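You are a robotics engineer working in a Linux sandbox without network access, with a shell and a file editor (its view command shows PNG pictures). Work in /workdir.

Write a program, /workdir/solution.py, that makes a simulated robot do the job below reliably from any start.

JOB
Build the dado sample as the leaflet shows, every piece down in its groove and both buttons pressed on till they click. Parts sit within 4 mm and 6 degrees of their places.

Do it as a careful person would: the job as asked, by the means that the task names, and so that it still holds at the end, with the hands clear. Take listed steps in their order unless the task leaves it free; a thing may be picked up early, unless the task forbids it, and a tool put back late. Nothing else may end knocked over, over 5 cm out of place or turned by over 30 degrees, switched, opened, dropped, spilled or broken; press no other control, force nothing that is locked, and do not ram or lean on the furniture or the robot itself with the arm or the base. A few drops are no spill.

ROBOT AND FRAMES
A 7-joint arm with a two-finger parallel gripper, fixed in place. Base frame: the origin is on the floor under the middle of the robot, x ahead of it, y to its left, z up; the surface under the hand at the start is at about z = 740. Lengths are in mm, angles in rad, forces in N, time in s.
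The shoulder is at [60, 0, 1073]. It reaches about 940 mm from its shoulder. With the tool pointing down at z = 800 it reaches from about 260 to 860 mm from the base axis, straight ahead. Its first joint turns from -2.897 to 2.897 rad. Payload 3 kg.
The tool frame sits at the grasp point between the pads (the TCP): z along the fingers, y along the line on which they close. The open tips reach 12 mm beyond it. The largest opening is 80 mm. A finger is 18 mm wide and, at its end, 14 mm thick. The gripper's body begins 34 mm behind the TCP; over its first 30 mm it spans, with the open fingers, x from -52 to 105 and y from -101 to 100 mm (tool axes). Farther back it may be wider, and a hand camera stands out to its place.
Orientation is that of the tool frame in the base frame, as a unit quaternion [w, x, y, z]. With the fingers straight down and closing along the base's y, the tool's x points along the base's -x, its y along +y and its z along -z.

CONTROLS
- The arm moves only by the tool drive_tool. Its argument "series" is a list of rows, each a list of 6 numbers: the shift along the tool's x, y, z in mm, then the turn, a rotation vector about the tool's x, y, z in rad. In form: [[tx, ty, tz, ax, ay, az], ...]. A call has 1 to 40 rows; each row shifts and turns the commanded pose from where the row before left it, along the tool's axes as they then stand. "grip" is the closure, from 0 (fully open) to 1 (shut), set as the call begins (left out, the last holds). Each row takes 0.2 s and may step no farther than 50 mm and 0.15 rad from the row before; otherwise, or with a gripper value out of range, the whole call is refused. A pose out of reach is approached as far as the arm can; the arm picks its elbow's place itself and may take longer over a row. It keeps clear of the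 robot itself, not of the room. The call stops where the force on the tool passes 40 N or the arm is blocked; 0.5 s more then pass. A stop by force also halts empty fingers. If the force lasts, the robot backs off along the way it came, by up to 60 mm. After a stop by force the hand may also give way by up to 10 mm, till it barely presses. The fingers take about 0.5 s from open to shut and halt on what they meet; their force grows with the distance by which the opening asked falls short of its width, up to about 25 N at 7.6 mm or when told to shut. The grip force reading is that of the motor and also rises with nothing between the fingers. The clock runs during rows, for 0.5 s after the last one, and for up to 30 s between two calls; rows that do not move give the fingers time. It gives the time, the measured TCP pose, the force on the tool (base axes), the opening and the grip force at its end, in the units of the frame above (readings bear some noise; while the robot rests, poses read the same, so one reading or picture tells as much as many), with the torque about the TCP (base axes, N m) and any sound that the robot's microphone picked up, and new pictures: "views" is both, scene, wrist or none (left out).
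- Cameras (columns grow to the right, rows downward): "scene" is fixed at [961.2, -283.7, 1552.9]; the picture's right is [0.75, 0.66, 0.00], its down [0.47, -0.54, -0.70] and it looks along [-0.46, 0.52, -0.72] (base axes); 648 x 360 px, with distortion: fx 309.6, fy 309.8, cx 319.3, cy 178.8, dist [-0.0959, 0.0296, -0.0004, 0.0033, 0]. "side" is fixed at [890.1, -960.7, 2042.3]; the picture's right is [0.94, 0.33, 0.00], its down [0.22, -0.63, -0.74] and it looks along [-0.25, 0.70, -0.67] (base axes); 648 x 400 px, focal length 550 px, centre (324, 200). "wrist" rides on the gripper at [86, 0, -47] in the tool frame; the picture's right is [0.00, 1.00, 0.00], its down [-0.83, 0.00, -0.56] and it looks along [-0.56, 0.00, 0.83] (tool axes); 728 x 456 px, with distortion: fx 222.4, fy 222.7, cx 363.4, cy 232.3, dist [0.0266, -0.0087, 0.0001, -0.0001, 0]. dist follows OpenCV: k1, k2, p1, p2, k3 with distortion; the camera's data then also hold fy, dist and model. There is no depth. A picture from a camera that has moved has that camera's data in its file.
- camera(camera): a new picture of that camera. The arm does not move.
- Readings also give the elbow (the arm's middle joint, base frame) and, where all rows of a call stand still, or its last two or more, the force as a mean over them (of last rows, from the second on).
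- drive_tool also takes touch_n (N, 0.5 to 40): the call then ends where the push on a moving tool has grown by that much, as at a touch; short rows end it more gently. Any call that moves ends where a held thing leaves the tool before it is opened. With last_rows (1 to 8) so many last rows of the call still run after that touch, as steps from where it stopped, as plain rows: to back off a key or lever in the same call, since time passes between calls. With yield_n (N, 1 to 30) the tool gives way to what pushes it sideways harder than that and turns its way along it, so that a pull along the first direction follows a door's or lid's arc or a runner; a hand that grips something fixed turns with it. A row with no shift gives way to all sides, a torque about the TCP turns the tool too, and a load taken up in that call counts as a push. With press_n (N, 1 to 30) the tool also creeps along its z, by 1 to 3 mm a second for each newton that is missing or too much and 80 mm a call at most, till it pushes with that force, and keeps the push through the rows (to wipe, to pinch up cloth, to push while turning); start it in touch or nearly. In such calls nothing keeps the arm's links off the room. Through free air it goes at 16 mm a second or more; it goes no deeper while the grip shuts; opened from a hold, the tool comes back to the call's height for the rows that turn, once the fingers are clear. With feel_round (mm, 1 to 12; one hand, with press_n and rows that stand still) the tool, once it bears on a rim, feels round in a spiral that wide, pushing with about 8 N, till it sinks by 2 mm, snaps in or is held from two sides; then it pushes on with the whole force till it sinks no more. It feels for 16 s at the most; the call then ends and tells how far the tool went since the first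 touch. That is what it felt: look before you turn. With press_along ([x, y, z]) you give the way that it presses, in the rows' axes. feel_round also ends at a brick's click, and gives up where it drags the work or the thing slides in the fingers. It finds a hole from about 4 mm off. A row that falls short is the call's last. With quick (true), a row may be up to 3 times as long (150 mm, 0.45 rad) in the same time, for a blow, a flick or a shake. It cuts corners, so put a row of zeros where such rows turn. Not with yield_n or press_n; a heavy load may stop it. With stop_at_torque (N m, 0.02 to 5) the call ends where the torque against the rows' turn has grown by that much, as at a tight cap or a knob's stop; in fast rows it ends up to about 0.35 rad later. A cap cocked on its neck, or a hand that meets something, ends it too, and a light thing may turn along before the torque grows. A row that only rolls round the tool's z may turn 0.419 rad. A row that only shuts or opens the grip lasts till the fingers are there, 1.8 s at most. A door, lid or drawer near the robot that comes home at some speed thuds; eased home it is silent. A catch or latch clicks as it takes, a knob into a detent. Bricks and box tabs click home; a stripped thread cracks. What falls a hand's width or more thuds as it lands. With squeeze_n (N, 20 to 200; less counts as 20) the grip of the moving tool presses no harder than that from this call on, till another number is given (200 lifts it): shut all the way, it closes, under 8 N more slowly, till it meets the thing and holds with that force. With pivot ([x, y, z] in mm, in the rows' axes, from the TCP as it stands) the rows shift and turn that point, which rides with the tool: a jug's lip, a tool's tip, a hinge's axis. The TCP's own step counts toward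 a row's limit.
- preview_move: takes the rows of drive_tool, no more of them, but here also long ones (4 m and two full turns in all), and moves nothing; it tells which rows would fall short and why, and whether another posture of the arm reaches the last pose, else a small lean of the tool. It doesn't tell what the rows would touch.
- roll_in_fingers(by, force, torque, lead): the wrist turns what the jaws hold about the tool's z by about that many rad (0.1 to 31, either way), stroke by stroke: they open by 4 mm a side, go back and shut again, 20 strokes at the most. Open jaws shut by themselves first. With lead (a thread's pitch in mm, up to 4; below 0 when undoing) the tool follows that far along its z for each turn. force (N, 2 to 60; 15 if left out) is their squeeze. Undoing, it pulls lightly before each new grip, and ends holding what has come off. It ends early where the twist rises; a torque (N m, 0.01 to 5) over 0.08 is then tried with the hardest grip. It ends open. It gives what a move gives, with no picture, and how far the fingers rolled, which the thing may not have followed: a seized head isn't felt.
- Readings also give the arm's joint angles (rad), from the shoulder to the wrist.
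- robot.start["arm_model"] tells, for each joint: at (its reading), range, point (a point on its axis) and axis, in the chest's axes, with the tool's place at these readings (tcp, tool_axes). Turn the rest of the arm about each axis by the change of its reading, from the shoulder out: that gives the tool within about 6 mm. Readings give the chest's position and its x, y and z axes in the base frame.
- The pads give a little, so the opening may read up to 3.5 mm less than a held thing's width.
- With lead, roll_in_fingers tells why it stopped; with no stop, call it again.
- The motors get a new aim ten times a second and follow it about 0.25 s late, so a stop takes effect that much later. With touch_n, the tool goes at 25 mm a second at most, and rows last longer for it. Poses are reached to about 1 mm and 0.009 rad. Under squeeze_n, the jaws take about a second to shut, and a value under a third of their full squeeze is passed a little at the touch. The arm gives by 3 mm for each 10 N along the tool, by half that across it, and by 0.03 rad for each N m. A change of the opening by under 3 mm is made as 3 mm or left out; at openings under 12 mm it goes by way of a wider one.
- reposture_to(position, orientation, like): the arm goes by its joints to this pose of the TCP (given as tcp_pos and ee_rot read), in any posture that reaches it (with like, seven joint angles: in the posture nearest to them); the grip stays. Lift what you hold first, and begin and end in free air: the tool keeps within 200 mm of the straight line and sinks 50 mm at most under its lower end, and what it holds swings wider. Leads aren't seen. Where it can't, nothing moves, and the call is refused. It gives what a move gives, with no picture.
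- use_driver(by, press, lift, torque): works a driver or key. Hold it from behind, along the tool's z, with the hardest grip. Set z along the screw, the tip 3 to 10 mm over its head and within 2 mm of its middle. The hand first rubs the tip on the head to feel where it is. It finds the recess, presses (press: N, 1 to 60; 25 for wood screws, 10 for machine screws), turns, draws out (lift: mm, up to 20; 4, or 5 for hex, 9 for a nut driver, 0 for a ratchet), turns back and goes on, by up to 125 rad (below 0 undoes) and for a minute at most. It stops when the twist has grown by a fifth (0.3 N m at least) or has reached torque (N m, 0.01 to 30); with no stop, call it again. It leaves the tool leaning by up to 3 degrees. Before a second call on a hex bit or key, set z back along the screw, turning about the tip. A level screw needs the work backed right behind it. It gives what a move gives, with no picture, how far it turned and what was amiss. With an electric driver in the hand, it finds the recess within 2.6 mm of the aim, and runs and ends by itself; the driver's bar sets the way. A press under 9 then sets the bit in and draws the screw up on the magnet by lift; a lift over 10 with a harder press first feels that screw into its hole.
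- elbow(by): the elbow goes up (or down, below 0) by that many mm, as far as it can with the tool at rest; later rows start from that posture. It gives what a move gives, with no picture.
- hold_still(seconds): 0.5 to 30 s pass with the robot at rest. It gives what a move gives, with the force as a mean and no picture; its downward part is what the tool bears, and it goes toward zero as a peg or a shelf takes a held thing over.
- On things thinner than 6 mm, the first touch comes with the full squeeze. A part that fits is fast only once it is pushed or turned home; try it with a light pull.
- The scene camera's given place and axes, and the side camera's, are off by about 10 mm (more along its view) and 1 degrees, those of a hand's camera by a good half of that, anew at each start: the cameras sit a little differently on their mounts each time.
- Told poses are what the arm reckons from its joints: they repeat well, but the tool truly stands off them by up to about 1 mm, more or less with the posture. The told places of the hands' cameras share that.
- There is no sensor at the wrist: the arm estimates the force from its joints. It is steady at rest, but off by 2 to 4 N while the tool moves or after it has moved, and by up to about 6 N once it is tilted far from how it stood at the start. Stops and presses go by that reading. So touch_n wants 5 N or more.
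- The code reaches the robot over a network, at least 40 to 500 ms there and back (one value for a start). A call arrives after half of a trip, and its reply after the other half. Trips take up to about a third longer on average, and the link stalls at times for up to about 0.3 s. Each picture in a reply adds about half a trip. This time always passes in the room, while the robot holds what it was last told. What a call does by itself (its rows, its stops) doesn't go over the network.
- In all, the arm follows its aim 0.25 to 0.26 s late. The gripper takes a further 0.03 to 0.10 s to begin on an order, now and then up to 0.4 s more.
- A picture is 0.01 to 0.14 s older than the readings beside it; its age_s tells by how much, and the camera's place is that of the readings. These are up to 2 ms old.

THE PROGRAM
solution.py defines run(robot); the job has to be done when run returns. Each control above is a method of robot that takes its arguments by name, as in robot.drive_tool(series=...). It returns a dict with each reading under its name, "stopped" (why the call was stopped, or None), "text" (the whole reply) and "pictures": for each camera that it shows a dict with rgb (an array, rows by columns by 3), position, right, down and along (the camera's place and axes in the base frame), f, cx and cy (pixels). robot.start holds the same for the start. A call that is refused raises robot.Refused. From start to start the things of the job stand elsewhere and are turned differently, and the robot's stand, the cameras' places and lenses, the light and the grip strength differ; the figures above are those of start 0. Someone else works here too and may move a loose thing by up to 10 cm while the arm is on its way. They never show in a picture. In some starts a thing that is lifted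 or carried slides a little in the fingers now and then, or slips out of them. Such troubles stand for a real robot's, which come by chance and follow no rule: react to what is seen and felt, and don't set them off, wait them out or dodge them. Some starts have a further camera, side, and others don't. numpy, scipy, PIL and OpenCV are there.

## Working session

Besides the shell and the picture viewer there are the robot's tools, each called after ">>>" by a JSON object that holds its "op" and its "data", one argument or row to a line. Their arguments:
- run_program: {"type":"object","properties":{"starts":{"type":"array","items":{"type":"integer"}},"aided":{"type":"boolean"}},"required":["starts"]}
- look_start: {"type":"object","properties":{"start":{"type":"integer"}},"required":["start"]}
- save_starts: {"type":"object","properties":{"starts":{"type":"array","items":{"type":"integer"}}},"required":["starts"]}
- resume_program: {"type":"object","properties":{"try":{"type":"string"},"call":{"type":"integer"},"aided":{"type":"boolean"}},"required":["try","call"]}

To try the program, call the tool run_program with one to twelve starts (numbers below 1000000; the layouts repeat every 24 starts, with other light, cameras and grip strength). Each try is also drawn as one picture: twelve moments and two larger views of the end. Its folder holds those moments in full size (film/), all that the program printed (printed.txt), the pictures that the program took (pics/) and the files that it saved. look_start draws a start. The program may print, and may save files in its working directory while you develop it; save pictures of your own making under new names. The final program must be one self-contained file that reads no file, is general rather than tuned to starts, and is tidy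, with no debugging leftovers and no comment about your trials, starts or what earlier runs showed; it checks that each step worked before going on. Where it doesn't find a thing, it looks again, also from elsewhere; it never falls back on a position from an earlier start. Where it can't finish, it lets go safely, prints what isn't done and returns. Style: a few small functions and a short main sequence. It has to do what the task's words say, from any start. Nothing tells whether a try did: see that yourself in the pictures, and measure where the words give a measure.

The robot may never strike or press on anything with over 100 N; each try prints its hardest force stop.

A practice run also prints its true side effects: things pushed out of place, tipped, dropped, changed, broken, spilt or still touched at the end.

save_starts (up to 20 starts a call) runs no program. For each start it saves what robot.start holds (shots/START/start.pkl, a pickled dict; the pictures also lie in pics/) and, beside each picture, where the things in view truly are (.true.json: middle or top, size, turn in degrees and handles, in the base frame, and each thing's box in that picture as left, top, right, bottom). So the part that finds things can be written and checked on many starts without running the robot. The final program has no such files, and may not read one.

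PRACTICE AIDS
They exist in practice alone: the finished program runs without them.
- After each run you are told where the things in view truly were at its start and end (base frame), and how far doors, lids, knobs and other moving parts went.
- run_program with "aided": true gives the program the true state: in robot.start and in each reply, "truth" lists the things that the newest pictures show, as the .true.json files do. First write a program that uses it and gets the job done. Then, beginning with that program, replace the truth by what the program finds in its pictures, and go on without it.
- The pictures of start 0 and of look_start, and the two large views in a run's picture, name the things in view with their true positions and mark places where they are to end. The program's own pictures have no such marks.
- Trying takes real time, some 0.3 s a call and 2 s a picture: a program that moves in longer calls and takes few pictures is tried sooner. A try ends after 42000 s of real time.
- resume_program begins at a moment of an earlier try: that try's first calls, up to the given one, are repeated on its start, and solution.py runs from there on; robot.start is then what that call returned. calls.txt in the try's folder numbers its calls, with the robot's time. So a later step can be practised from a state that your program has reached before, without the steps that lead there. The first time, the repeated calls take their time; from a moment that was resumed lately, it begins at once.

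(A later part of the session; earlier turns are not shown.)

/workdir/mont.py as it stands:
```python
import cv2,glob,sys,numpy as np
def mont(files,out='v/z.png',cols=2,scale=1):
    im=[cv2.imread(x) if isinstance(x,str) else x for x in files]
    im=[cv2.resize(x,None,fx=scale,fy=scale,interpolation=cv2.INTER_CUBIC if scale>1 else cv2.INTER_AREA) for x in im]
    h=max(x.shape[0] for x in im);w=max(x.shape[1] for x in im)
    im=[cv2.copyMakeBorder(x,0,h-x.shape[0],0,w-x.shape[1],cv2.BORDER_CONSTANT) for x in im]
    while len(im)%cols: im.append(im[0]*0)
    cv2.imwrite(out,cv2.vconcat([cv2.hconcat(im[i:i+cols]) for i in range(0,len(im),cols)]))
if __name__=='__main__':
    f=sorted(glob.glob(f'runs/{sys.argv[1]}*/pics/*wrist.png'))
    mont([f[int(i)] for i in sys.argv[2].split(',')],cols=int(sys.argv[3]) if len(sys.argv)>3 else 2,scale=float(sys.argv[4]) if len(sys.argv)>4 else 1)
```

```bash
cd /workdir; cat src/a_geom.py src/b_shapes.py src/b2_kit.py src/b3_parts.py
```

```text
"""Builds the dado sample in the leaflet's order.

The hand's camera finds the kit and each part by laying models of their edges on its pictures. A planner chooses a hold
for each part, with regrasps where one hold won't do. Each part is measured again in the fingers, lowered into its groove
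by touch and seen to sit; the buttons are pressed till they click. What is dropped or moved is looked for and taken again.
"""
import contextlib
import copy
import functools
import itertools
from collections import namedtuple

import cv2
import numpy as np
from numpy.linalg import inv
from scipy import ndimage
from scipy.spatial import ConvexHull, cKDTree
from scipy.spatial.transform import Rotation

X, Y, Z = np.eye(3)


# ---------------------------------------------------------------- geometry

def unit(v):
    return v / np.linalg.norm(v, axis=-1, keepdims=True)


def frame(pos=(0, 0, 0), rot=None):
    """A 4x4 pose from a position and a rotation (matrix or rotation vector)."""
    T = np.eye(4)
    T[:3, 3] = pos
    if rot is not None:
        rot = np.asarray(rot, float)
        T[:3, :3] = rot if rot.ndim == 2 else cv2.Rodrigues(rot)[0]
    return T


def turned(axis, degrees):
    return frame(rot=np.radians(degrees) * np.asarray(axis, float))


def shifted(T, by):
    return frame(by) @ T


def apply(T, points):
    return np.asarray(points, float) @ T[:3, :3].T + T[:3, 3]


def rotvec(R):
    return Rotation.from_matrix(R[:3, :3]).as_rotvec()


def apart(A, B):
    """Distance (mm) and angle (degrees) between two poses."""
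    return np.linalg.norm(A[:3, 3] - B[:3, 3]), np.degrees(np.linalg.norm(rotvec(inv(A) @ B)))


def between(A, B, mm=4.0, degrees=0.7):
    """Poses along the straight way from A (left out) to B."""
    dist, angle = apart(A, B)
    n = int(max(1, np.ceil(dist / mm), np.ceil(angle / degrees)))
    turn = rotvec(inv(A) @ B)
    return [frame(A[:3, 3] + (B[:3, 3] - A[:3, 3]) * k, (A @ frame(rot=turn * k))[:3, :3])
            for k in np.arange(1, n + 1) / n]


class Boxes:
    """A set of oriented boxes: middles c, axes R and half sizes h."""

    def __init__(self, c, R, h):
        self.c, self.R, self.h = c, R, h

    @staticmethod
    def of(spans):
        """From rows of (x0, x1, y0, y1, z0, z1)."""
        s = np.array(spans, float).reshape(-1, 3, 2)
        return Boxes(s.mean(2), np.tile(np.eye(3), (len(s), 1, 1)), np.ptp(s, axis=2) / 2)

    @staticmethod
    def join(sets):
        sets = [Boxes.of([])] + list(sets)
        return Boxes(*(np.concatenate([getattr(s, k) for s in sets]) for k in "cRh"))

    def at(self, T):
        return Boxes(apply(T, self.c), T[:3, :3] @ self.R, self.h)

    def take(self, which):
        return Boxes(self.c[which], self.R[which], self.h[which])

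    def grown(self, by):
        return Boxes(self.c, self.R, self.h + by)

    def corners(self):
        signs = np.array(list(itertools.product((-1, 1), repeat=3)))
        return (self.c[:, None] + np.einsum("bij,bkj->bki", self.R, signs * self.h[:, None])).reshape(-1, 3)

    def local(self, points):
        return np.einsum("bji,nbj->nbi", self.R, points[:, None] - self.c)

    def depth(self, points):
        """How far each point lies outside the boxes (below 0: inside)."""
        return (np.abs(self.local(points)) - self.h).max(2).min(1, initial=1e3)

    def hides(self, eye, points, slack=0.6):
        """Which points have a box between them and the eye."""
        way, to_box = points - eye, self.c - eye
        reach = np.linalg.norm(way, axis=1)
        n, b = np.nonzero((to_box ** 2).sum(1) - (way @ to_box.T / reach[:, None]) ** 2 < (self.h ** 2).sum(1))
        start, way = self.local(eye[None])[0][b], np.einsum("nji,nj->ni", self.R[b], way[n]) + 1e-9
        low, high = (-self.h[b] - start) / way, (self.h[b] - start) / way
        inside = np.minimum(np.maximum(low, high).min(1), 1) - np.maximum(np.minimum(low, high).max(1), 0)
        return np.bincount(n[inside * reach[n] > slack], minlength=len(points)) > 0

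    def gap(self, other, far=30.0):
        """The least distance to other boxes by separating axes (below 0: overlap), far at most."""
        spread = [np.einsum("bij,bj->bi", np.abs(s.R), s.h) for s in (self, other)]
        i, j = np.nonzero((np.abs(self.c[:, None] - other.c) - spread[0][:, None] - spread[1] < far).all(2))
        if not len(i):
            return far
        A, B = self.R[i].transpose(0, 2, 1), other.R[j].transpose(0, 2, 1)
        axes = np.concatenate([A, B, np.cross(A[:, :, None], B[:, None]).reshape(-1, 9, 3)], 1)
        size = np.linalg.norm(axes, axis=2)
        span = np.abs(axes @ (self.c[i] - other.c[j])[:, :, None])
        span -= np.abs(axes @ self.R[i]) @ self.h[i][:, :, None] + np.abs(axes @ other.R[j]) @ other.h[j][:, :, None]
        return min(far, np.where(size > 1e-3, span[:, :, 0] / np.maximum(size, 1e-3), -1e9).max(1).min())


NOTHING = Boxes.of([])


# ---------------------------------------------------------------- shapes

def carve(spans, cuts):
    """Boxes that are left of the spans when the cuts are taken out."""
    spans = [np.array(s, float).reshape(3, 2) for s in spans]
    for cut in np.array(cuts, float).reshape(-1, 3, 2):
        left = []
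        for s in spans:
            if (np.minimum(s[:, 1], cut[:, 1]) <= np.maximum(s[:, 0], cut[:, 0])).any():
                left.append(s)
                continue
            for axis, end in itertools.product((2, 1, 0), (0, 1)):
                if s[axis, 0] < cut[axis, end] < s[axis, 1]:
                    left.append(s.copy())
                    left[-1][axis, 1 - end] = s[axis, end] = cut[axis, end]
        spans = left
    return spans


def along_edge(a, b, pitch):
    n = int(np.clip(np.linalg.norm(b - a) / pitch, 1, 36))
    return a + (b - a) * ((np.arange(n) + 0.5) / n)[:, None]


def prism(profile, half):
    """Corners of a (y, z) profile drawn out along x."""
    return [(x, y, z) for x in (-half, half) for y, z in profile]


def lathe(profile, sides=20):
    """Corners of a (radius, z) profile turned about z."""
    return [(r * np.cos(a), r * np.sin(a), z) for r, z in profile for a in np.arange(sides) * 2 * np.pi / sides]


class Shape:
    """A thing made of boxes less cuts, of convex hulls, and of round holes (x, y, z, radius, facing) drawn on it.

    It keeps points on its edges, each with the edge's way and the normals of the two faces that meet there.
    """

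    def __init__(self, spans=(), cuts=(), hulls=(), holes=(), pitch=3.0, bulk=None):
        self.solid = Boxes.of(carve(spans, cuts))
        self.bulk = Boxes.join([self.solid, Boxes.of(bulk or [np.c_[np.min(h, 0), np.max(h, 0)] for h in hulls])])
        rows = [*self._box_edges([*spans, *cuts], pitch), *self._hull_edges(hulls, pitch), *self._rims(holes)]
        self.points, self.ways, self.face_a, self.face_b = np.array(rows).transpose(1, 0, 2)
        self.crease = (self.face_a * self.face_b).sum(1) < 0.77
        self.corners = np.concatenate([self.solid.corners(), *hulls])
        self.corners = self.corners[ConvexHull(self.corners).vertices]
        self.low, self.high = self.corners.min(0), self.corners.max(0)
        self.middle, self.size = (self.low + self.high) / 2, self.high - self.low

    def _box_edges(self, spans, pitch):
        quarters = np.array([(1, 1), (1, -1), (-1, -1), (-1, 1)])
        for s, k in itertools.product(np.array(spans, float).reshape(-1, 3, 2), range(3)):
            i, j = (k + 1) % 3, (k + 2) % 3
            across = np.eye(3)[[i, j]]
            for corner in itertools.product(s[i], s[j]):
                ends = np.array(corner) @ across + np.outer(s[k], np.eye(3)[k])
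                for p in along_edge(*ends, pitch):
                    filled = self.solid.depth(p + 0.2 * quarters @ across) < 1e-6
                    if filled.sum() % 2:
                        out = -quarters[filled].sum(0)
                        yield p, np.eye(3)[k], out[0] * across[0], out[1] * across[1]

    def _hull_edges(self, hulls, pitch):
        for corners in hulls:
            hull = ConvexHull(corners)
            for f, k in itertools.product(range(len(hull.simplices)), range(3)):
                g = hull.neighbors[f, k]
                normals = hull.equations[[f, g], :3]
                if f < g and normals[0] @ normals[1] < 0.9999:
                    a, b = hull.points[np.delete(hull.simplices[f], k)]
                    points = along_edge(a, b, pitch)
                    yield from ((p, unit(b - a), *normals) for p in points[self.solid.depth(points) > 0.1])

    @staticmethod
    def _rims(holes):
        for (x, y, z, r, facing), a in itertools.product(holes, np.arange(16) * np.pi / 8):
            out = np.array([np.cos(a), np.sin(a), 0])
            yield (x, y, z) + r * out, np.cross(Z, out), facing * Z, np.zeros(3)

    def facing(self, eye, index):
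        """Those of the indexed edge points that show as an edge to an eye given in the shape's frame."""
        to_eye = unit(eye - self.points[index])
        a, b = (to_eye * self.face_a[index]).sum(1), (to_eye * self.face_b[index]).sum(1)
        return index[np.where(self.crease[index], np.maximum(a, b) > 0.05, a * b < 0)]


# ---------------------------------------------------------------- the kit (mm; x along the base, y to its back, z up from the board)

def both_ends(span):
    return [span, (-span[1], -span[0], *span[2:])]


TABLE_Z, BOARD_THICK = 740.0, 12.0
RACK_X, RACK_YS = 265.0, (-200, -140, -80, -20)
BOARD_SPAN = (-430, 430, -265, 65, -BOARD_THICK, 0)
TABLE_SPAN = (-610, 610, -322, 505, -BOARD_THICK - 40, -BOARD_THICK)
BOARD = Shape([BOARD_SPAN])
FITTINGS = Shape(
    [BOARD_SPAN, *both_ends((235, 295, -225, 25, 0, 18)), *both_ends((334.5, 386.5, -98, -62, 0, 14)),
     *both_ends((334.5, 386.5, -16, 36, 0, 22))],
    [*[s for y in RACK_YS for s in both_ends((244, 286, y - 6.6, y + 6.6, 0, 18))],
     *both_ends((344.2, 376.6, -88.6, -71.4, 0, 14)), *both_ends((351, 370, -2.6, 22.6, 0, 22))], pitch=4,
    bulk=both_ends((98, 122, -85.4, -79, 0, 13)) + both_ends((98, 122, -105, -98.6, 0, 13)))
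BASE = Shape(
    [(-185, 185, -55, 40, 0, 30)],
    [(-146.5, 146.5, -6.6, 6.6, 18, 30), (-136.8, 136.8, -23, -9.8, 20, 30), (-133.8, 133.8, -41, -25.8, 25, 30),
     *both_ends((146.5, 165.5, -12.5, 12.5, 8, 30)), *both_ends((139.9, 172.1, -35.6, -18.4, 20, 30))], pitch=3)


class Kind:
    """A sort of part. Its origin is the middle of its foot, z is up and its front looks to -y.

    spots: x, y and z values of where the pads may sit. alike: turns that leave it as it was.
    flips: turns after which it fills about the same room. faces: the ways in which it comes to rest.
    ends: the ways in which it only just stands.
    """

    def __init__(self, name, colour, shape, spots=(), alike=(), lean=None):
        self.name, self.colour, self.shape, self.spots, self.round = name, colour, shape, spots, len(alike) > 1
        self.long = shape.size[0] > 100
        self.alike, self.flips = [np.eye(4)] + [self.about_middle(turn) for turn in alike], [np.eye(4)]
        for R in () if lean else Rotation.create_group("O").as_matrix():
            flip = self.about_middle(frame(rot=R))
            if np.abs(np.abs(R) @ shape.size - shape.size).max() < 6.5 and not any(self.same(flip, f) for f in self.flips):
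                self.flips.append(flip)
        ups = [turned(X, lean)] if lean else [turned(X, a) for a in (0, 90, 180, 270)] + [turned(Y, 90), turned(Y, 270)]
        self.faces = [up[:3, :3] for up in ups if lean or self.round or self.footing(up) > 1 / 12]
        self.ends = [up[:3, :3] for up in ups if self.long and 1 / 25 < self.footing(up) <= 1 / 12]

    def footing(self, turn):
        """The angle by which the part, put down turned like this, may be tipped before it falls over."""
        corners = apply(turn, self.shape.corners - self.shape.middle)
        foot = corners[corners[:, 2] < corners[:, 2].min() + 0.1, :2]
        margin = min(*foot.max(0), *-foot.min(0))
        return (margin > 3.5) * margin / corners[:, 2].max()

    def same(self, A, B, mm=3.0, degrees=10.0):
        """Whether two poses of such a part are as good as one."""
        A, B = (T @ frame(self.shape.middle) for T in (A, B))
        if self.round:
            return apart(A, B)[0] < mm and A[:3, 2] @ B[:3, 2] > np.cos(np.radians(degrees))
        return any(np.less(apart(A @ frame(rot=like[:3, :3]), B), (mm, degrees)).all() for like in self.alike)

    def down_in(self, pose, home):
        """Whether a part in this pose is at home with all of its foot."""
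        rise = (apply(pose, self.shape.corners) - home[:3, 3]) @ home[:3, 2]
        return self.same(pose, home, 4, 6) and rise.max() < self.shape.size[2] + 3

    def unrolled(self, pose):
        """The same pose, with a round part that lies on its side turned so that its x axis is level."""
        on_side = self.round and abs(pose[2, 2]) < 0.8
        return pose @ turned(Z, on_side * np.degrees(np.arctan2(-pose[2, 0], pose[2, 1])))

    def about_middle(self, turn):
        return frame(self.shape.middle) @ turn @ frame(-self.shape.middle)


SHOE = Kind("shoe moulding", "cream",
            Shape(hulls=[prism([(7, 0), (-7, 0), (-7, 9), (-4.4, 14.4), (1.6, 18.3), (7, 19)], 133)], pitch=1.5),
            ((52, -52, 80, -80), (-3.5,), (15.5, 11)))
SKIRTING = Kind("skirting board", "green",
                Shape(hulls=[prism([(6, 0), (-6, 0), (-6, 38.3), (2, 48), (6, 48)], 136)], pitch=1.5,
                      bulk=[(-136, 136, -6, 6, 0, 41), (-136, 136, -3.8, 6, 41, 44.5), (-136, 136, -1, 6, 44.5, 48)]),
                ((55, -55, 85, -85), (-4.5, 4.5), (35, 24)))
POST = Kind("post", "cream",
            Shape([(-18, 18, -15, 15, 22, 150), (-9, 9, -12, 12, 0, 22)], both_ends((9, 18, -6.5, 6.5, 22, 150)),
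                  [lathe([(5, 150), (5, 175.5), (3, 178)])], pitch=2),
            ((0, -10, 10, -17, 17), (0, -7, 7, -14, 14), (144, 120, 95, 65, 40, 26)), [turned(Z, 180)])
PLINTH = Kind("plinth block", "green",
              Shape(hulls=[prism([(6, 0), (-6, 0)], 13.5) + prism([(8, 2), (-8, 2), (-8, 59), (8, 59)], 15.5)
                           + prism([(5, 62), (-5, 62)], 12.3)], pitch=2),
              ((0, -7, 7, -15, 15), (0, -4, 4, -7.5, 7.5), (52, 56, 44, 31, 18, 7)), [turned(Z, 180)])
BEADBOARD = Kind("beadboard", "green",
                 Shape([(-20.2, 6, -6, 6, 0, 122), (6, 15.2, -4.3, 4.3, 0, 122), (15.2, 20.2, -1.9, 1.9, 0, 122)],
                       [(-20.2, -14.7, -2.6, 2.6, 0, 122)],
                       [[(x, side * y, z) for x, y in ((7.6, 6), (12, 6), (15.1, 4.2)) for side in (-1, 1) for z in (0, 122)]], pitch=2),
                 ((-2, -7, 4, -16, 11), (0, -4, 4, -7.5, 7.5), (108, 115, 96, 80, 61, 119)), [turned(X, 180)])
TOP_RAIL = Kind("top rail", "cream",
                Shape([(-136.5, 136.5, -12, 12, 0, 28), (-145, 145, -5.5, 5.5, 14, 28)], [(-136.5, 136.5, -6.6, 6.6, 0, 10)],
                      pitch=2),
                ((55, -55, 85, -85), (-4, 4), (17, 21, 9)), [turned(Z, 180)])
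CHAIR_RAIL = Kind("chair rail", "green",
                  Shape(hulls=[prism([(18, 0), (-17, 0), (-28, 9.3), (-28, 14.3), (-23.7, 18), (18, 18)], 185)],
                        holes=[(x, 0, z, 5.8, up) for x in (-156, 156) for z, up in ((18, 1), (0, -1))]),
                  ((0,), (-5,), (12, 15, 18, 20, 6, 0)))
BUTTON = Kind("button", "red",
              Shape(hulls=[lathe([(11, 0), (11, 12.6), (10.6, 13.6), (7.4, 16.9), (6.5, 17.3)])], holes=[(0, 0, 0, 5, -1)]),
              ((0,), (0, -3, 3, -6, 6), (11.5, 14, 6.5, 3, 16.5, 0, -3)), [turned(Z, angle) for angle in range(30, 360, 30)])
LEAFLET = Kind("leaflet", "paper", Shape([(-210, 210, 0, 297, -2, 0), (-2, 2, -6, 0, -2, 0)], pitch=10), lean=60)


# The leaflet's steps: what, where its foot belongs, and the heights above that at which it enters something.
STEPS = [(SHOE, (0, -33.4, 25), (5,)), (SKIRTING, (0, -16.4, 20), (10,)),
         *[(POST, (x, 0, 8), (38, 22)) for x in (-156, 156)], *[(PLINTH, (x, -27, 20), (138, 10)) for x in (-156, 156)],
         (BEADBOARD, (-126, 0, 18), (140, 12)), *[(BEADBOARD, (x, 0, 18), (122, 12)) for x in range(-90, 91, 36)],
         (BEADBOARD, (126, 0, 18), (140, 122, 12)), (TOP_RAIL, (0, 0, 130), (28, 14)), (CHAIR_RAIL, (0, 0, 158), (28,)),
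         *[(BUTTON, (x, 0, 176), (10,)) for x in (-156, 156)]]
```

```bash
cd /workdir; cat src/c_arm.py src/g_arm.py; cat rec.py diag.py t84.py sh.py
```

```text
# ---------------------------------------------------------------- the arm

HEAD, WRIST_OFFSET = 207.0, 88.0  # the sixth joint lies this far behind and beside the TCP
ROBOT_FOOT = Boxes.of([(-150, 200, -150, 150, 0, 1250)])
PALM = Boxes.of([(-21, 21, -102, 102, -46, -34), (-26, 26, -104, 104, -62, -46), (-32, 32, -104, 104, -105, -62),
                 (-52, -30, -18, 18, -84, -41), (70, 108, -18, 18, -80, -38), (20, 90, -8, 8, -108, -58),
                 (-45, 45, -45, 45, -165, -100), (-33, 33, -100, 0, -145, -100)])
OPEN_TIPS = Shape(hulls=[list(itertools.product((8.98, 9), (49.2 * side, 54.15 * side), (-5.7, 9.3))) for side in (-1, 1)],
                  pitch=2)


def finger_boxes(opening):
    rows = []
    for side in (-1, 1):
        for half, inner, outer, z0, z1 in ((9, 0, 14.5, -6, 12), (10, 1, 21, -13, -6), (10.5, 3, 27, -36, -13)):
            rows.append((-half, half, side * (opening / 2 + inner), side * (opening / 2 + outer), z0, z1))
    return Boxes.of(rows)


def tips_at(point, turn, opening):
    """The tool's pose, turned like this, that has the middle of the fingers' lowest face or edge at a point."""
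    tips = finger_boxes(opening).at(turn).corners()
    return shifted(turn, point - tips[tips[:, 2] < tips[:, 2].min() + 0.1].mean(0))


@functools.lru_cache
def hand_boxes(opening):
    return Boxes.join([PALM, finger_boxes(opening)])


class Kinematics:
    """The arm's joints, from the model that the robot tells."""

    def __init__(self, start):
        model = start["arm_model"]
        chest = frame(start["chest position"], np.array(start["chest axes"]).T)
        self.at = np.array(model["at"])
        self.low, self.high = np.array(model["range"]).T
        self.points = apply(chest, model["point"])
        self.axes = unit(np.array(model["axis"]) @ chest[:3, :3].T)
        self.tool = chest @ frame(model["tcp"], Rotation.from_matrix(np.array(model["tool_axes"]).T).as_matrix())

    def chain(self, q):
        """The tool's pose and each joint's point and axis."""
        T, points, axes = np.eye(4), [], []
        for p, a, angle in zip(self.points, self.axes, q - self.at):
            points.append(T[:3, :3] @ p + T[:3, 3])
            axes.append(T[:3, :3] @ a)
            step = frame(rot=a * angle)
            step[:3, 3] = p - step[:3, :3] @ p
            T = T @ step
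        return T @ self.tool, np.array(points), np.array(axes)

    def margin(self, q):
        return min((q - self.low).min(), (self.high - q).min())

    def solve(self, goal, q, easing=0):
        """Joint angles near q that reach the goal, drawn off their limits for some rounds; None if there are none."""
        q = np.array(q, float)
        for k in range(easing + 20):
            T, points, axes = self.chain(q)
            miss = np.r_[(goal[:3, 3] - T[:3, 3]) / 300, cv2.Rodrigues(goal[:3, :3] @ T[:3, :3].T)[0][:, 0]]
            if np.abs(miss).max() < 2e-3 and k >= easing:
                return q
            J = np.r_[np.cross(axes, T[:3, 3] - points).T / 300, axes.T]
            back = J.T @ inv(J @ J.T + 1e-3 * np.eye(6))
            ease = np.maximum(self.low + 0.35 - q, 0) - np.maximum(q - self.high + 0.35, 0)
            ease[2] -= 0.2 * q[2]
            step = back @ miss + (ease - back @ J @ ease) * (k < easing)
            q = np.clip(q + step / max(1, np.abs(step).max() / 0.5), self.low, self.high)
        return None

    def within_reach(self, tools):
        """Whether the stretched arm, 717 mm from shoulder to wrist, would get to these tool poses."""
        head = tools[..., :3, 3] - HEAD * tools[..., :3, 2] - self.points[1]
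        along = (head * tools[..., :3, 2]).sum(-1)
        return np.hypot(np.sqrt((head ** 2).sum(-1) - along ** 2) - WRIST_OFFSET, along) < 717

    def posture(self, goal):
        """Joint angles, with the elbow up, for a tool pose; None if it is out of reach."""
        wrist = apply(goal, -HEAD * Z) - self.points[1]
        q = np.array([np.arctan2(wrist[1], wrist[0]), 0.3, 0, 1.9, 0, 0.8, 0])
        twist = (inv(self.chain(q)[0]) @ goal)[:3, :3]
        roll = np.arctan2(twist[1, 0] - twist[0, 1], twist[0, 0] + twist[1, 1])
        middle = (self.low[6] + self.high[6]) / 2
        q[6] = np.clip((roll - middle + np.pi) % (2 * np.pi) - np.pi + middle, self.low[6], self.high[6])
        return self.solve(goal, q, 10) if self.within_reach(goal) else None

    def strain(self, q):
        """How awkward a posture is, with the elbow swung out or a joint near its end; infinite if it won't do."""
        return np.inf if q is None or self.margin(q) < 0.08 else abs(q[2]) + 8 * max(0, 0.25 - self.margin(q))

    def links(self, q):
        """Boxes round the wrist and the forearm."""
        T, points, axes = self.chain(q)
        head, forearm = apply(T, -HEAD * Z), unit(np.cross(axes[5], axes[4]))
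        wrist_axes = np.c_[np.cross(axes[5], axes[6]), axes[5], axes[6]]
        return Boxes(np.array([head, points[5], points[5] - 130 * axes[4]]),
                     np.array([wrist_axes, wrist_axes, np.c_[forearm, axes[4], axes[5]]]),
                     np.array([(48, 65, 58), (52, 95, 55), (58, 170, 105)], float))


def paced(poses, stride):
    """Some of the closely spaced poses, so that a move starts and ends gently, and a pause."""
    n = int(len(poses) / stride) + 1
    t = np.arange(1, n + 1) / n
    return [poses[int(k)] for k in np.ceil((3 - 2 * t) * t * t * len(poses) - 1e-9) - 1] + [poses[-1]]


def stepped(a, b, pitch):
    """Evenly spaced joint angles from a (left out) to b."""
    return np.linspace(a, b, int(np.ceil(np.abs(b - a).max() / pitch)) + 1)[1:]


class Arm:
    """The robot with what has been learnt of it: where its camera sits and how far its readings are off."""

    def __init__(self, robot):
        self.robot, self.reply, self.joints = robot, robot.start, Kinematics(robot.start)
        self.drift, self.mount, self.clicks = np.eye(4), np.eye(4), 0
        self.camera = inv(self.told) @ camera_pose(robot.start["pictures"]["wrist"])

    @property
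    def told(self):
        w, x, y, z = self.reply["ee_rot"]
        return frame(self.reply["tcp_pos"], Rotation.from_quat([x, y, z, w]).as_matrix())

    @property
    def pose(self):
        return self.drift @ self.told

    @property
    def opening(self):
        return self.reply["gripper_width"]

    def drive(self, aims, **options):
        """Leads the tool through these poses. False if it was stopped or fell short."""
        poses = [self.pose]
        for aim in aims:
            poses += between(poses[-1], aim, 48, 8.3)
        steps = [inv(a) @ b for a, b in zip(poses, poses[1:])]
        for k in range(0, len(steps), 40):
            rows = [[*step[:3, 3].tolist(), *rotvec(step).tolist()] for step in steps[k:k + 40]]
            self.reply = self.robot.drive_tool(series=rows, **options)
            self.clicks += any(sound in str(self.reply.get("heard")) for sound in ("snap", "click"))
            if self.reply["stopped"] or apart(self.pose, poses[k + len(rows)])[0] > 15:
                return False
        return True

    def follow(self, legs, stride=7, **options):
        return self.drive([pose for leg in legs for pose in paced(leg, stride)], **options)

    def rise(self, by):
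        return self.follow([between(self.pose, shifted(self.pose, by * Z))])

    def grip(self, opening):
        self.drive([self.pose], grip=float(np.clip(1 - opening / 80, 0, 1)), squeeze_n=60)

    def settle(self, goal, points=((0, 0, 0),), within=0.25):
        """Brings points that ride with the tool to their places. The joints stick, so each try comes from a little above."""
        for k in range(12):
            misses = apply(goal, points) - apply(self.pose, points)
            miss = misses.mean(0)
            askew = k < 6 and (apart(self.pose, goal)[1] > 0.35 or np.abs(misses - miss)[:, :2].max() > 1.5 * within)
            if np.abs(miss * (1, 1, 0.4)).max() < within and not askew:
                return
            aim = goal if askew else shifted(self.pose, miss)
            if not self.drive([shifted(aim, 2.5 * Z), aim, aim], touch_n=10):
                return

    def picture(self):
        """A picture from the hand. Its place is taken from the tool's, with which the camera's told place doesn't quite agree."""
        self.reply = {**self.reply, **self.robot.camera(camera="wrist")}
        data = self.reply["pictures"]["wrist"]
        tool = frame(self.reply["tcp_pos"], (camera_pose(data) @ inv(self.camera))[:3, :3])
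        picture = Picture(data, tool, self.opening)
        picture.pose = tool @ self.camera @ self.mount
        return picture

    def looking(self, target, lean, bearing, distance):
        """The tool's pose that points the camera at a target, leaning from straight down towards a bearing."""
        view = turned(Z, bearing) @ turned(Y, -lean) @ frame(rot=np.c_[Y, X, -Z])
        return frame(target) @ view @ frame((0, 0, -distance)) @ inv(self.camera)

    def crossing(self, goal, obstacles, load):
        """Postures from over the tool to over the goal, on the lowest way that keeps arm and load well clear."""
        joints, body = self.joints, Boxes.join([hand_boxes(self.opening), load])

        def clear(q):
            hand = body.at(joints.chain(q)[0])
            return min(hand.gap(ROBOT_FOOT), Boxes.join([hand, joints.links(q)]).gap(obstacles)) > 20
        ends, ways = [np.array(self.reply["joint angles"]), None], []
        for height in np.arange(min(self.pose[2, 3], goal[2, 3]), TABLE_Z + 560, 20):
            here, there = (shifted(T, max(0, height - T[2, 3]) * Z) for T in (self.pose, goal))
            risen = joints.solve(here, ends[0])  # the elbow stays as it is while the tool goes up
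            higher = risen if np.isfinite(joints.strain(risen)) else joints.posture(here), joints.posture(there)
            ends = [new if np.isfinite(joints.strain(new)) else old for old, new in zip(ends, higher)]
            if all(q is not None and clear(q) for q in ends):
                ways += [(height + 1500 * lift, np.array(ends) - lift * np.eye(7)[1], ends) for lift in (0, 0.15, 0.3, 0.5)]
                ways.sort(key=lambda way: way[0])
            while ways and (ways[0][0] <= height or height >= TABLE_Z + 540):
                _, lifted, (first, last) = ways.pop(0)
                knots = [first, *lifted, last]
                if all(clear(q) for a, b in zip(knots, knots[1:]) for q in stepped(a, b, 0.06)):
                    return [first] + [q for a, b in zip(knots, knots[1:]) for q in stepped(a, b, 0.8)]
        return None

    def travel(self, goal, hazards, load=NOTHING):
        """Goes up, across and straight down to the goal, clear of the widest hazards that leave a way. False if it can't."""
        way = next(filter(None, (self.crossing(goal, obstacles, load) for obstacles in hazards)), None)
        risen = way is not None and self.rise(self.joints.chain(way[0])[0][2, 3] - self.pose[2, 3])
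        if way is None or self.reply["stopped"]:
            return False
        for q in way[int(risen):]:
            T = self.joints.chain(q)[0]
            x, y, z, w = Rotation.from_matrix(T[:3, :3]).as_quat().tolist()
            try:
                self.reply = self.robot.reposture_to(position=T[:3, 3].tolist(), orientation=[w, x, y, z], like=q.tolist())
            except self.robot.Refused as refusal:
                print("REFUSED", refusal, q, self.reply["joint angles"])  # DEV
                return False
            if self.reply["stopped"]:
                return False
        return self.follow([between(self.pose, goal)])
from lib import *
KINDS={k.name:k for k in (LEAFLET,CHAIR_RAIL,SKIRTING,TOP_RAIL,SHOE,POST,PLINTH,BUTTON,BEADBOARD)}
def records(run): return pickle.load(open(sorted(glob.glob(f'/workdir/runs/{run}*'),key=len)[0]+'/rec.pkl','rb'))
def unpack(r):
    p=Picture.__new__(Picture);d=dict(r['picture']);p.rgb=cv2.imdecode(np.frombuffer(d.pop('png'),np.uint8),1);p.blockers=Boxes(*d.pop('blockers'));p.__dict__.update(d)
    p.smooth=cv2.GaussianBlur(p.rgb.astype(np.float32),(0,0),.6)
    b=Bench.__new__(Bench);b.kit,b.board_colour,b.base=r['kit'],r['board'],r.get('base',r['kit']);b.parts=[];b.snags=[]
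    for n,T,s in r['parts']: b.parts.append(Part(KINDS[n],T));b.parts[-1].seated=s
    return p,b,(b.parts[r['part']] if r['part'] is not None else None)
def show(r,box=None,s=1,what='all'):
    p,b,part=unpack(r)
    things={'all':[(FITTINGS,b.kit),(BASE,b.base)]+[q.body for q in b.parts if q.pose is not None],'part':[(FITTINGS,b.kit),(BASE,b.base)]+([part.body] if part and part.pose is not None else []),'none':None}[what]
    return overlay(p,things,box,s,b.boxes(part).grown(-.3))
def revive(run,n):
    """an offline Builder at record n"""
    r=records(run)[n];p,b,part=unpack(r);s=int(sorted(glob.glob(f'/workdir/runs/{run}*'),key=len)[0].split('start')[1].split('_')[0])
    st=survey(s%24)[0]
    if os.path.exists(f'/workdir/shots/{s}/start.pkl'): st=pickle.load(open(f'/workdir/shots/{s}/start.pkl','rb'))
    B=Builder.__new__(Builder);B.bench=b;B.arm=Arm(type('R',(),dict(start=st)));B.arm.mount,B.arm.drift=r['mount'],r['drift']
    T=inv(r['drift'])@p.tool;x,y,z,w=Rotation.from_matrix(T[:3,:3]).as_quat()
    B.arm.reply=dict(tcp_pos=T[:3,3],ee_rot=[w,x,y,z],gripper_width=80,t=0,stopped=None);B.arm.reply['joint angles']=r['q']
    B.grasp=r['grasp'];B.held=None if r['held'] is None else b.parts[r['held']]
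    return B,part,p
if __name__=='__main__':
    R=records(sys.argv[1]);a=sys.argv
    box=eval(a[5]) if len(a)>5 else None
    mont([show(R[int(i)],box,float(a[3]) if len(a)>3 else 1,a[4] if len(a)>4 else 'all') for i in a[2].split(',')],cols=int(a[6]) if len(a)>6 else min(2,len(a[2].split(','))))
import t8
from lib import *
def state(seed):
    s,parts=pickle.load(open(f'cache/fail{seed}.pkl','rb'));_,K,b=t8.world(s);b.parts=[]
    for n,T,se in parts: b.parts.append(Part(t8.KINDS[n],T));b.parts[-1].seated=se
    return K,b,Kinematics(survey(s)[0])
def diag(seed,at):
    K,b,J=state(seed);p=min(b.loose(),key=lambda p:np.linalg.norm(apply(inv(K),p.middle)[:2]-at))
    P=Planner(J,b,p,b.loose(p));n=np.zeros(4,int)
    for l in p.kind.alike:
        T=p.pose@l;c=P.leanings(T);tools=T@P.tools
        for k in np.flatnonzero((tools[:,2,2]<.03)&(np.abs(tools[:,2,1])<.65)):
            h=P.hand_at(T,P.holds[k]) is not None;n+=(1,h,h and c[k]<np.inf,h and c[k]<np.inf and P.effort(T,P.holds[k]).cost<np.inf)
    sh=[(l,t) for l in (20,50) for t in range(0,360,45) if P.shove_by(l*turned(Z,bearing_of(p.pose[:3,np.abs(p.pose[2,:3]).argmin()])+t)[:3,0])]
    R=(inv(K)@p.pose)[:3,:3]
    print(seed,p.kind.name[:5],apply(inv(K),p.middle).round(),'long',R[:,p.kind.shape.size.argmax()].round(1),'r %.0f'%np.linalg.norm((p.middle-J.points[1])[:2]),'holds/clear/reach/ok',n,'shoves',sh,flush=True)
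if __name__=='__main__':
  for a in [(24,(5,30)),(29,(169,57)),(30,(-228,36)),(33,(-205,-111)),(36,(-93,68)),(37,(-168,79)),(39,(65,74)),(42,(89,92)),(49,(201,75)),(53,(99,75))]: diag(*a)
from diag import *
for seed,at in [(6,(-73,18)),(8,(185,77)),(9,(52,62)),(17,(-356,-256))]:
    diag(seed,at)
    K,b,J=state(seed);print('   loose',[(p.kind.name[:4],*apply(inv(K),p.middle).round().astype(int).tolist()) for p in b.loose()])
    p=min(b.loose(),key=lambda p:np.linalg.norm(apply(inv(K),p.middle)[:2]-at))
    P=Planner(J,b,p,b.loose(p));rests=rests_for(b,p)
    print('   to a rest:',bool(P.first_move(p.pose,rests,[])),'rests',len(rests),'robot at',apply(inv(K),J.points[1]).round())
from rec import *
# sh.py run:idx[:what] ...   optional env S (scale), W (half window round the part)
ims=[]
for a in sys.argv[1:]:
    run,i,*w=a.split(':');r=records(run)[int(i)];p,b,part=unpack(r);W=int(os.environ.get('W',0))
    box=around(p,part.middle,W) if W else None
    if w and w[0]=='all': im=show(r,box,float(os.environ.get('S',1)),'all')
    else: im=overlay(p,None if w else [part.body],box,float(os.environ.get('S',1)),b.boxes(part).grown(-.3))
    cv2.putText(im,a,(4,14),0,.5,(0,255,255));ims.append(im)
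mont(ims,cols=int(os.environ.get('C',2)))
```

```bash
cd /workdir; export OMP_NUM_THREADS=1; tail -30 runs/040_start61/log.txt | cut -c1-220; echo; tail -30 runs/040_start63/log.txt | cut -c1-220; cat lib.py | head -60
```

```text
1751 1344    base  0.34 [-0.2 0.1 0.0|-0 -0 -0]
1765 1362 #107 locate chair 3.1 @(12,-278,3) tilt 31 yaw 0 moved 0.1
1766 1362    plan chair []
Trying again: there is no way to take the chair rail
1772 1371    base  0.39 [-0.1 0.1 0.0|-0 -0 0]
1775 1375    base  0.35 [-0.2 0.1 0.0|-0 -0 -0]
1789 1393 #110 locate chair 3.1 @(12,-278,3) tilt 31 yaw 0 moved 0.1
1790 1393    plan chair []
Trying again: there is no way to take the chair rail
1796 1402    base  0.36 [-0.2 0.1 0.0|-0 -0 -0]
1799 1406    base  0.34 [-0.3 0.1 0.0|-0 -0 -0]
1813 1424 #113 locate chair 3.1 @(12,-278,3) tilt 31 yaw 0 moved 0.2
1813 1424    plan chair []
Trying again: there is no way to take the chair rail
1856 1488    base  0.38 [-0.2 0.2 0.0|-0 -0 0]
1860 1492    base  0.35 [-0.3 0.1 0.0|-0 -0 -0]
1873 1510 #116 locate chair 3.1 @(12,-278,3) tilt 31 yaw 0 moved 0.0
1874 1510    plan chair []
Trying again: there is no way to take the chair rail
1880 1519    base  0.39 [-0.1 0.0 0.0|-0 -0 1]
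1883 1523    base  0.34 [-0.3 0.1 0.0|-0 -0 -0]
1896 1541 #119 locate chair 3.1 @(12,-278,3) tilt 31 yaw 0 moved 0.1
1897 1541    plan chair []
Trying again: there is no way to take the chair rail
1903 1550    base  0.37 [-0.1 -0.1 0.0|-0 -0 0]
1906 1554    base  0.35 [-0.3 0.1 0.0|-0 -0 -0]
1920 1572 #122 locate chair 3.1 @(12,-278,3) tilt 31 yaw 0 moved 0.0
1920 1572    plan chair []
Trying again: there is no way to take the chair rail
Giving up, as the chair rail can't be fitted. Not fitted: chair rail, button, button

2154 1724    base  0.35 [-0.5 0.0 0.0|-0 -0 -1]
2177 1742 #128 locate top r 1.9 @(1,-103,14) tilt 0 yaw -1 moved 0.1
2178 1742    plan top r []
Trying again: there is no way to take the top rail
2188 1758    base  0.29 [-0.3 0.0 0.0|-0 -0 -0]
2193 1762    base  0.35 [-0.4 0.0 0.0|-0 -0 -1]
2216 1780 #131 locate top r 1.9 @(1,-103,14) tilt 0 yaw 179 moved 0.1
2216 1780    plan top r []
Trying again: there is no way to take the top rail
2227 1798    base  0.34 [-0.2 0.0 0.0|-0 -0 0]
2231 1802    base  0.35 [-0.4 0.1 0.0|-0 -0 -0]
2253 1820 #134 locate top r 1.9 @(1,-103,14) tilt 0 yaw 179 moved 0.2
2253 1820    plan top r []
Trying again: there is no way to take the top rail
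2300 1892    base  0.33 [-0.2 0.0 0.0|-0 -0 1]
2302 1896    base  0.35 [-0.4 0.0 0.0|-0 -0 -1]
2322 1914 #137 locate top r 2.0 @(1,-103,14) tilt 0 yaw 179 moved 0.1
2322 1914    plan top r []
Trying again: there is no way to take the top rail
2330 1933    base  0.35 [-0.2 0.1 0.0|-0 -0 1]
2333 1937    base  0.34 [-0.5 0.0 0.0|-0 -0 -1]
2354 1955 #140 locate top r 1.9 @(1,-103,14) tilt 0 yaw 179 moved 0.2
2355 1955    plan top r []
Trying again: there is no way to take the top rail
2364 1973    base  0.32 [-0.3 0.1 0.0|-0 -0 0]
2367 1977    base  0.34 [-0.6 0.0 0.0|-0 -0 -1]
2388 1995 #143 locate top r 2.0 @(1,-103,14) tilt 0 yaw 179 moved 0.2
2388 1995    plan top r []
Trying again: there is no way to take the top rail
Giving up, as the top rail can't be fitted. Not fitted: top rail, chair rail, button, button
import pickle,glob,json,time,sys,os
from mont import mont
for n in ['a_geom','b_shapes','b2_kit','b3_parts','c_arm','e_vision','f_find','g_arm','h_bench','i_plan','j_work']:
    if os.path.exists(f'/workdir/src/{n}.py'): exec(compile(open(f'/workdir/src/{n}.py').read(),f'src/{n}.py','exec'))
np.set_printoptions(suppress=True,precision=2,linewidth=200)
def load(run): return pickle.load(open(glob.glob(f'/workdir/runs/{run}/log.pkl')[0],'rb'))
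def survey(s): return load(f'00[89]_start{s}')
def tcp(r):
    q=r['ee_rot']; return frame(r['tcp_pos'],Rotation.from_quat([*q[1:],q[0]]).as_matrix())
def wpics(log):
    out=[]
    for r in log:
        if 'wrist' not in r['pictures']: continue
        out.append(Picture(r['pictures']['wrist'],tcp(r),r['gripper_width']))
    return out
def truth(s):
    th={}
    for f in glob.glob(f'/workdir/shots/{s}/pics/*.true.json'):
        for t in json.load(open(f))['things']: th[(t['name'],tuple(t['centre']))]=t
    return list(th.values())
def truekit(s):
    t=[t for t in truth(s) if t['name']=='skirting board'][0]
    return frame((*t['centre'][:2],752),np.radians(t['yaw'])*Z)@frame((0,92,0))
def overlay(p,things,box=None,s=2,hiders=None):
    x0,y0,x1,y1=box or (0,0,*p.size)
    im=cv2.resize(p.rgb[y0:y1,x0:x1,::-1],None,fx=s,fy=s,interpolation=cv2.INTER_CUBIC)
    if things:
        e=Edges(p,things,hiders or NOTHING)
        for q in p.project(e.points)[0]:
            cv2.circle(im,tuple((((q-(x0,y0)+.5)*s-.5)*16).astype(int)),10,(255,0,255),-1,cv2.LINE_AA,4)
    return im
def around(p,pt,w=60,h=None):
    h=h or w
    c=p.project(np.array([pt]))[0][0].astype(int)
    x0=int(np.clip(c[0]-w,0,p.size[0]-2*w));y0=int(np.clip(c[1]-h,0,p.size[1]-2*h))
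    return (x0,y0,x0+2*w,y0+2*h)
def rect(p,T,r1,r2,s,grid=10,gamma=1):
    a=np.arange(r1[0],r1[1],1/s);b=np.arange(r2[1],r2[0],-1/s)
    A,B=np.meshgrid(a,b)
    uv=p.project(apply(T,np.stack([A,B,0*A],-1)))[0].astype(np.float32)
    im=cv2.remap(np.ascontiguousarray(p.rgb[:,:,::-1]),uv,None,cv2.INTER_CUBIC)
    im=np.clip(255*(im/255.)**gamma,0,255).astype(np.uint8)
    if grid:
      for x in np.arange(np.ceil(r1[0]/grid)*grid,r1[1],grid):
        cv2.putText(im,'%g'%x,(int((x-r1[0])*s)-10,12),0,.4,(255,0,255))
        for y in np.arange(np.ceil(r2[0]/grid)*grid,r2[1],grid):
            cv2.circle(im,(int(round((x-r1[0])*s)),int(round((r2[1]-y)*s))),1,(255,0,255),-1)
      for y in np.arange(np.ceil(r2[0]/grid)*grid,r2[1],grid): cv2.putText(im,'%g'%y,(0,int((r2[1]-y)*s)+4),0,.4,(255,0,255))
    return im
def calibrated(s):
    f=f'/workdir/cache/cal{s}.pkl'
    log=survey(s);P=wpics(log)
    if os.path.exists(f): m,K=pickle.load(open(f,'rb'))
    else:
        K0,_=spot_board(P)
        R=[calibrate(P,K0@frame((0,d,0))) for d in (-15,0,15)]
        m,K,_=max(R,key=lambda r:r[2]); pickle.dump((m,K),open(f,'wb'))
    for p in P: p.pose=p.pose@m
    return P,m,K
exec(open('/workdir/devlog.py').read().replace('def LOG','def LOG0').replace('def print','def print0'));np.set_printoptions(precision=2)
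```

```bash
cd /workdir; export OMP_NUM_THREADS=1; grep -n "chair" runs/040_start61/log.txt | head -12 | cut -c1-200; echo; grep -n "top r" runs/040_start63/log.txt | head -22 | cut -c1-200; S=1.5 C=2 python sh.py 040_start61:107:all 040_start63:128:all 040_start63:127:none 040_start63:126:none; ls runs/040_start63 runs/040_start61
```

```text
3: 110   53    stock chair 2.7 @(11,-278,3) tilt 34 yaw -0
190:1651 1215 #98 locate chair 3.1 @(12,-278,3) tilt 31 yaw 0 moved 0.7
191:1651 1215    plan chair []
192:Trying again: there is no way to take the chair rail
195:1675 1246 #101 locate chair 3.1 @(12,-278,3) tilt 31 yaw -0 moved 0.2
196:1675 1246    plan chair []
197:Trying again: there is no way to take the chair rail
200:1701 1276 #104 locate chair 3.1 @(12,-278,3) tilt 31 yaw 0 moved 0.1
201:1701 1276    plan chair []
202:Trying again: there is no way to take the chair rail
205:1765 1362 #107 locate chair 3.1 @(12,-278,3) tilt 31 yaw 0 moved 0.1
206:1766 1362    plan chair []

5:  86   51    stock top r 2.2 @(-0,-184,14) tilt 0 yaw -0
224:1969 1501    plan top r lean 0/0 gap 5.5/6.0 at [55.  0. 24.] w24 @(-1,0,144) tilt 0 yaw -180
225:1974 1509 #113 hover top r 0.57 0.53 [-0.0 0.0 -0.0|0 -0 0]
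226:1977 1516    down top r [-0.1 0.9 -0.1|-7 -1 -6] None 32.0
227:1979 1517    grip top r [-0.0 0.8 -0.2|-7 -1 -6] 23.5 42.9
229:2000 1541 #116 locate top r 2.2 @(2,-94,26) tilt 0 yaw -180 moved 12.1
232:2029 1571 #119 locate top r 2.1 @(2,-94,27) tilt 0 yaw -180 moved 0.5
233:2030 1571    plan top r []
235:2063 1614 #122 locate top r 2.0 @(2,-103,14) tilt 0 yaw -1 moved 28.6
236:2064 1614    plan top r []
237:Trying again: there is no way to take the top rail
240:2097 1650 #125 locate top r 2.0 @(1,-103,14) tilt 0 yaw -1 moved 0.8
241:2098 1650    plan top r []
242:Trying again: there is no way to take the top rail
245:2177 1742 #128 locate top r 1.9 @(1,-103,14) tilt 0 yaw -1 moved 0.1
246:2178 1742    plan top r []
247:Trying again: there is no way to take the top rail
250:2216 1780 #131 locate top r 1.9 @(1,-103,14) tilt 0 yaw 179 moved 0.1
251:2216 1780    plan top r []
252:Trying again: there is no way to take the top rail
255:2253 1820 #134 locate top r 1.9 @(1,-103,14) tilt 0 yaw 179 moved 0.2
256:2253 1820    plan top r []
runs/040_start61:
calls.log
calls.txt
film
film.png
log.txt
pics
printed.txt
rec.pkl
solution.py

runs/040_start63:
calls.log
calls.txt
film
film.png
log.txt
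pics
printed.txt
rec.pkl
solution.py
```

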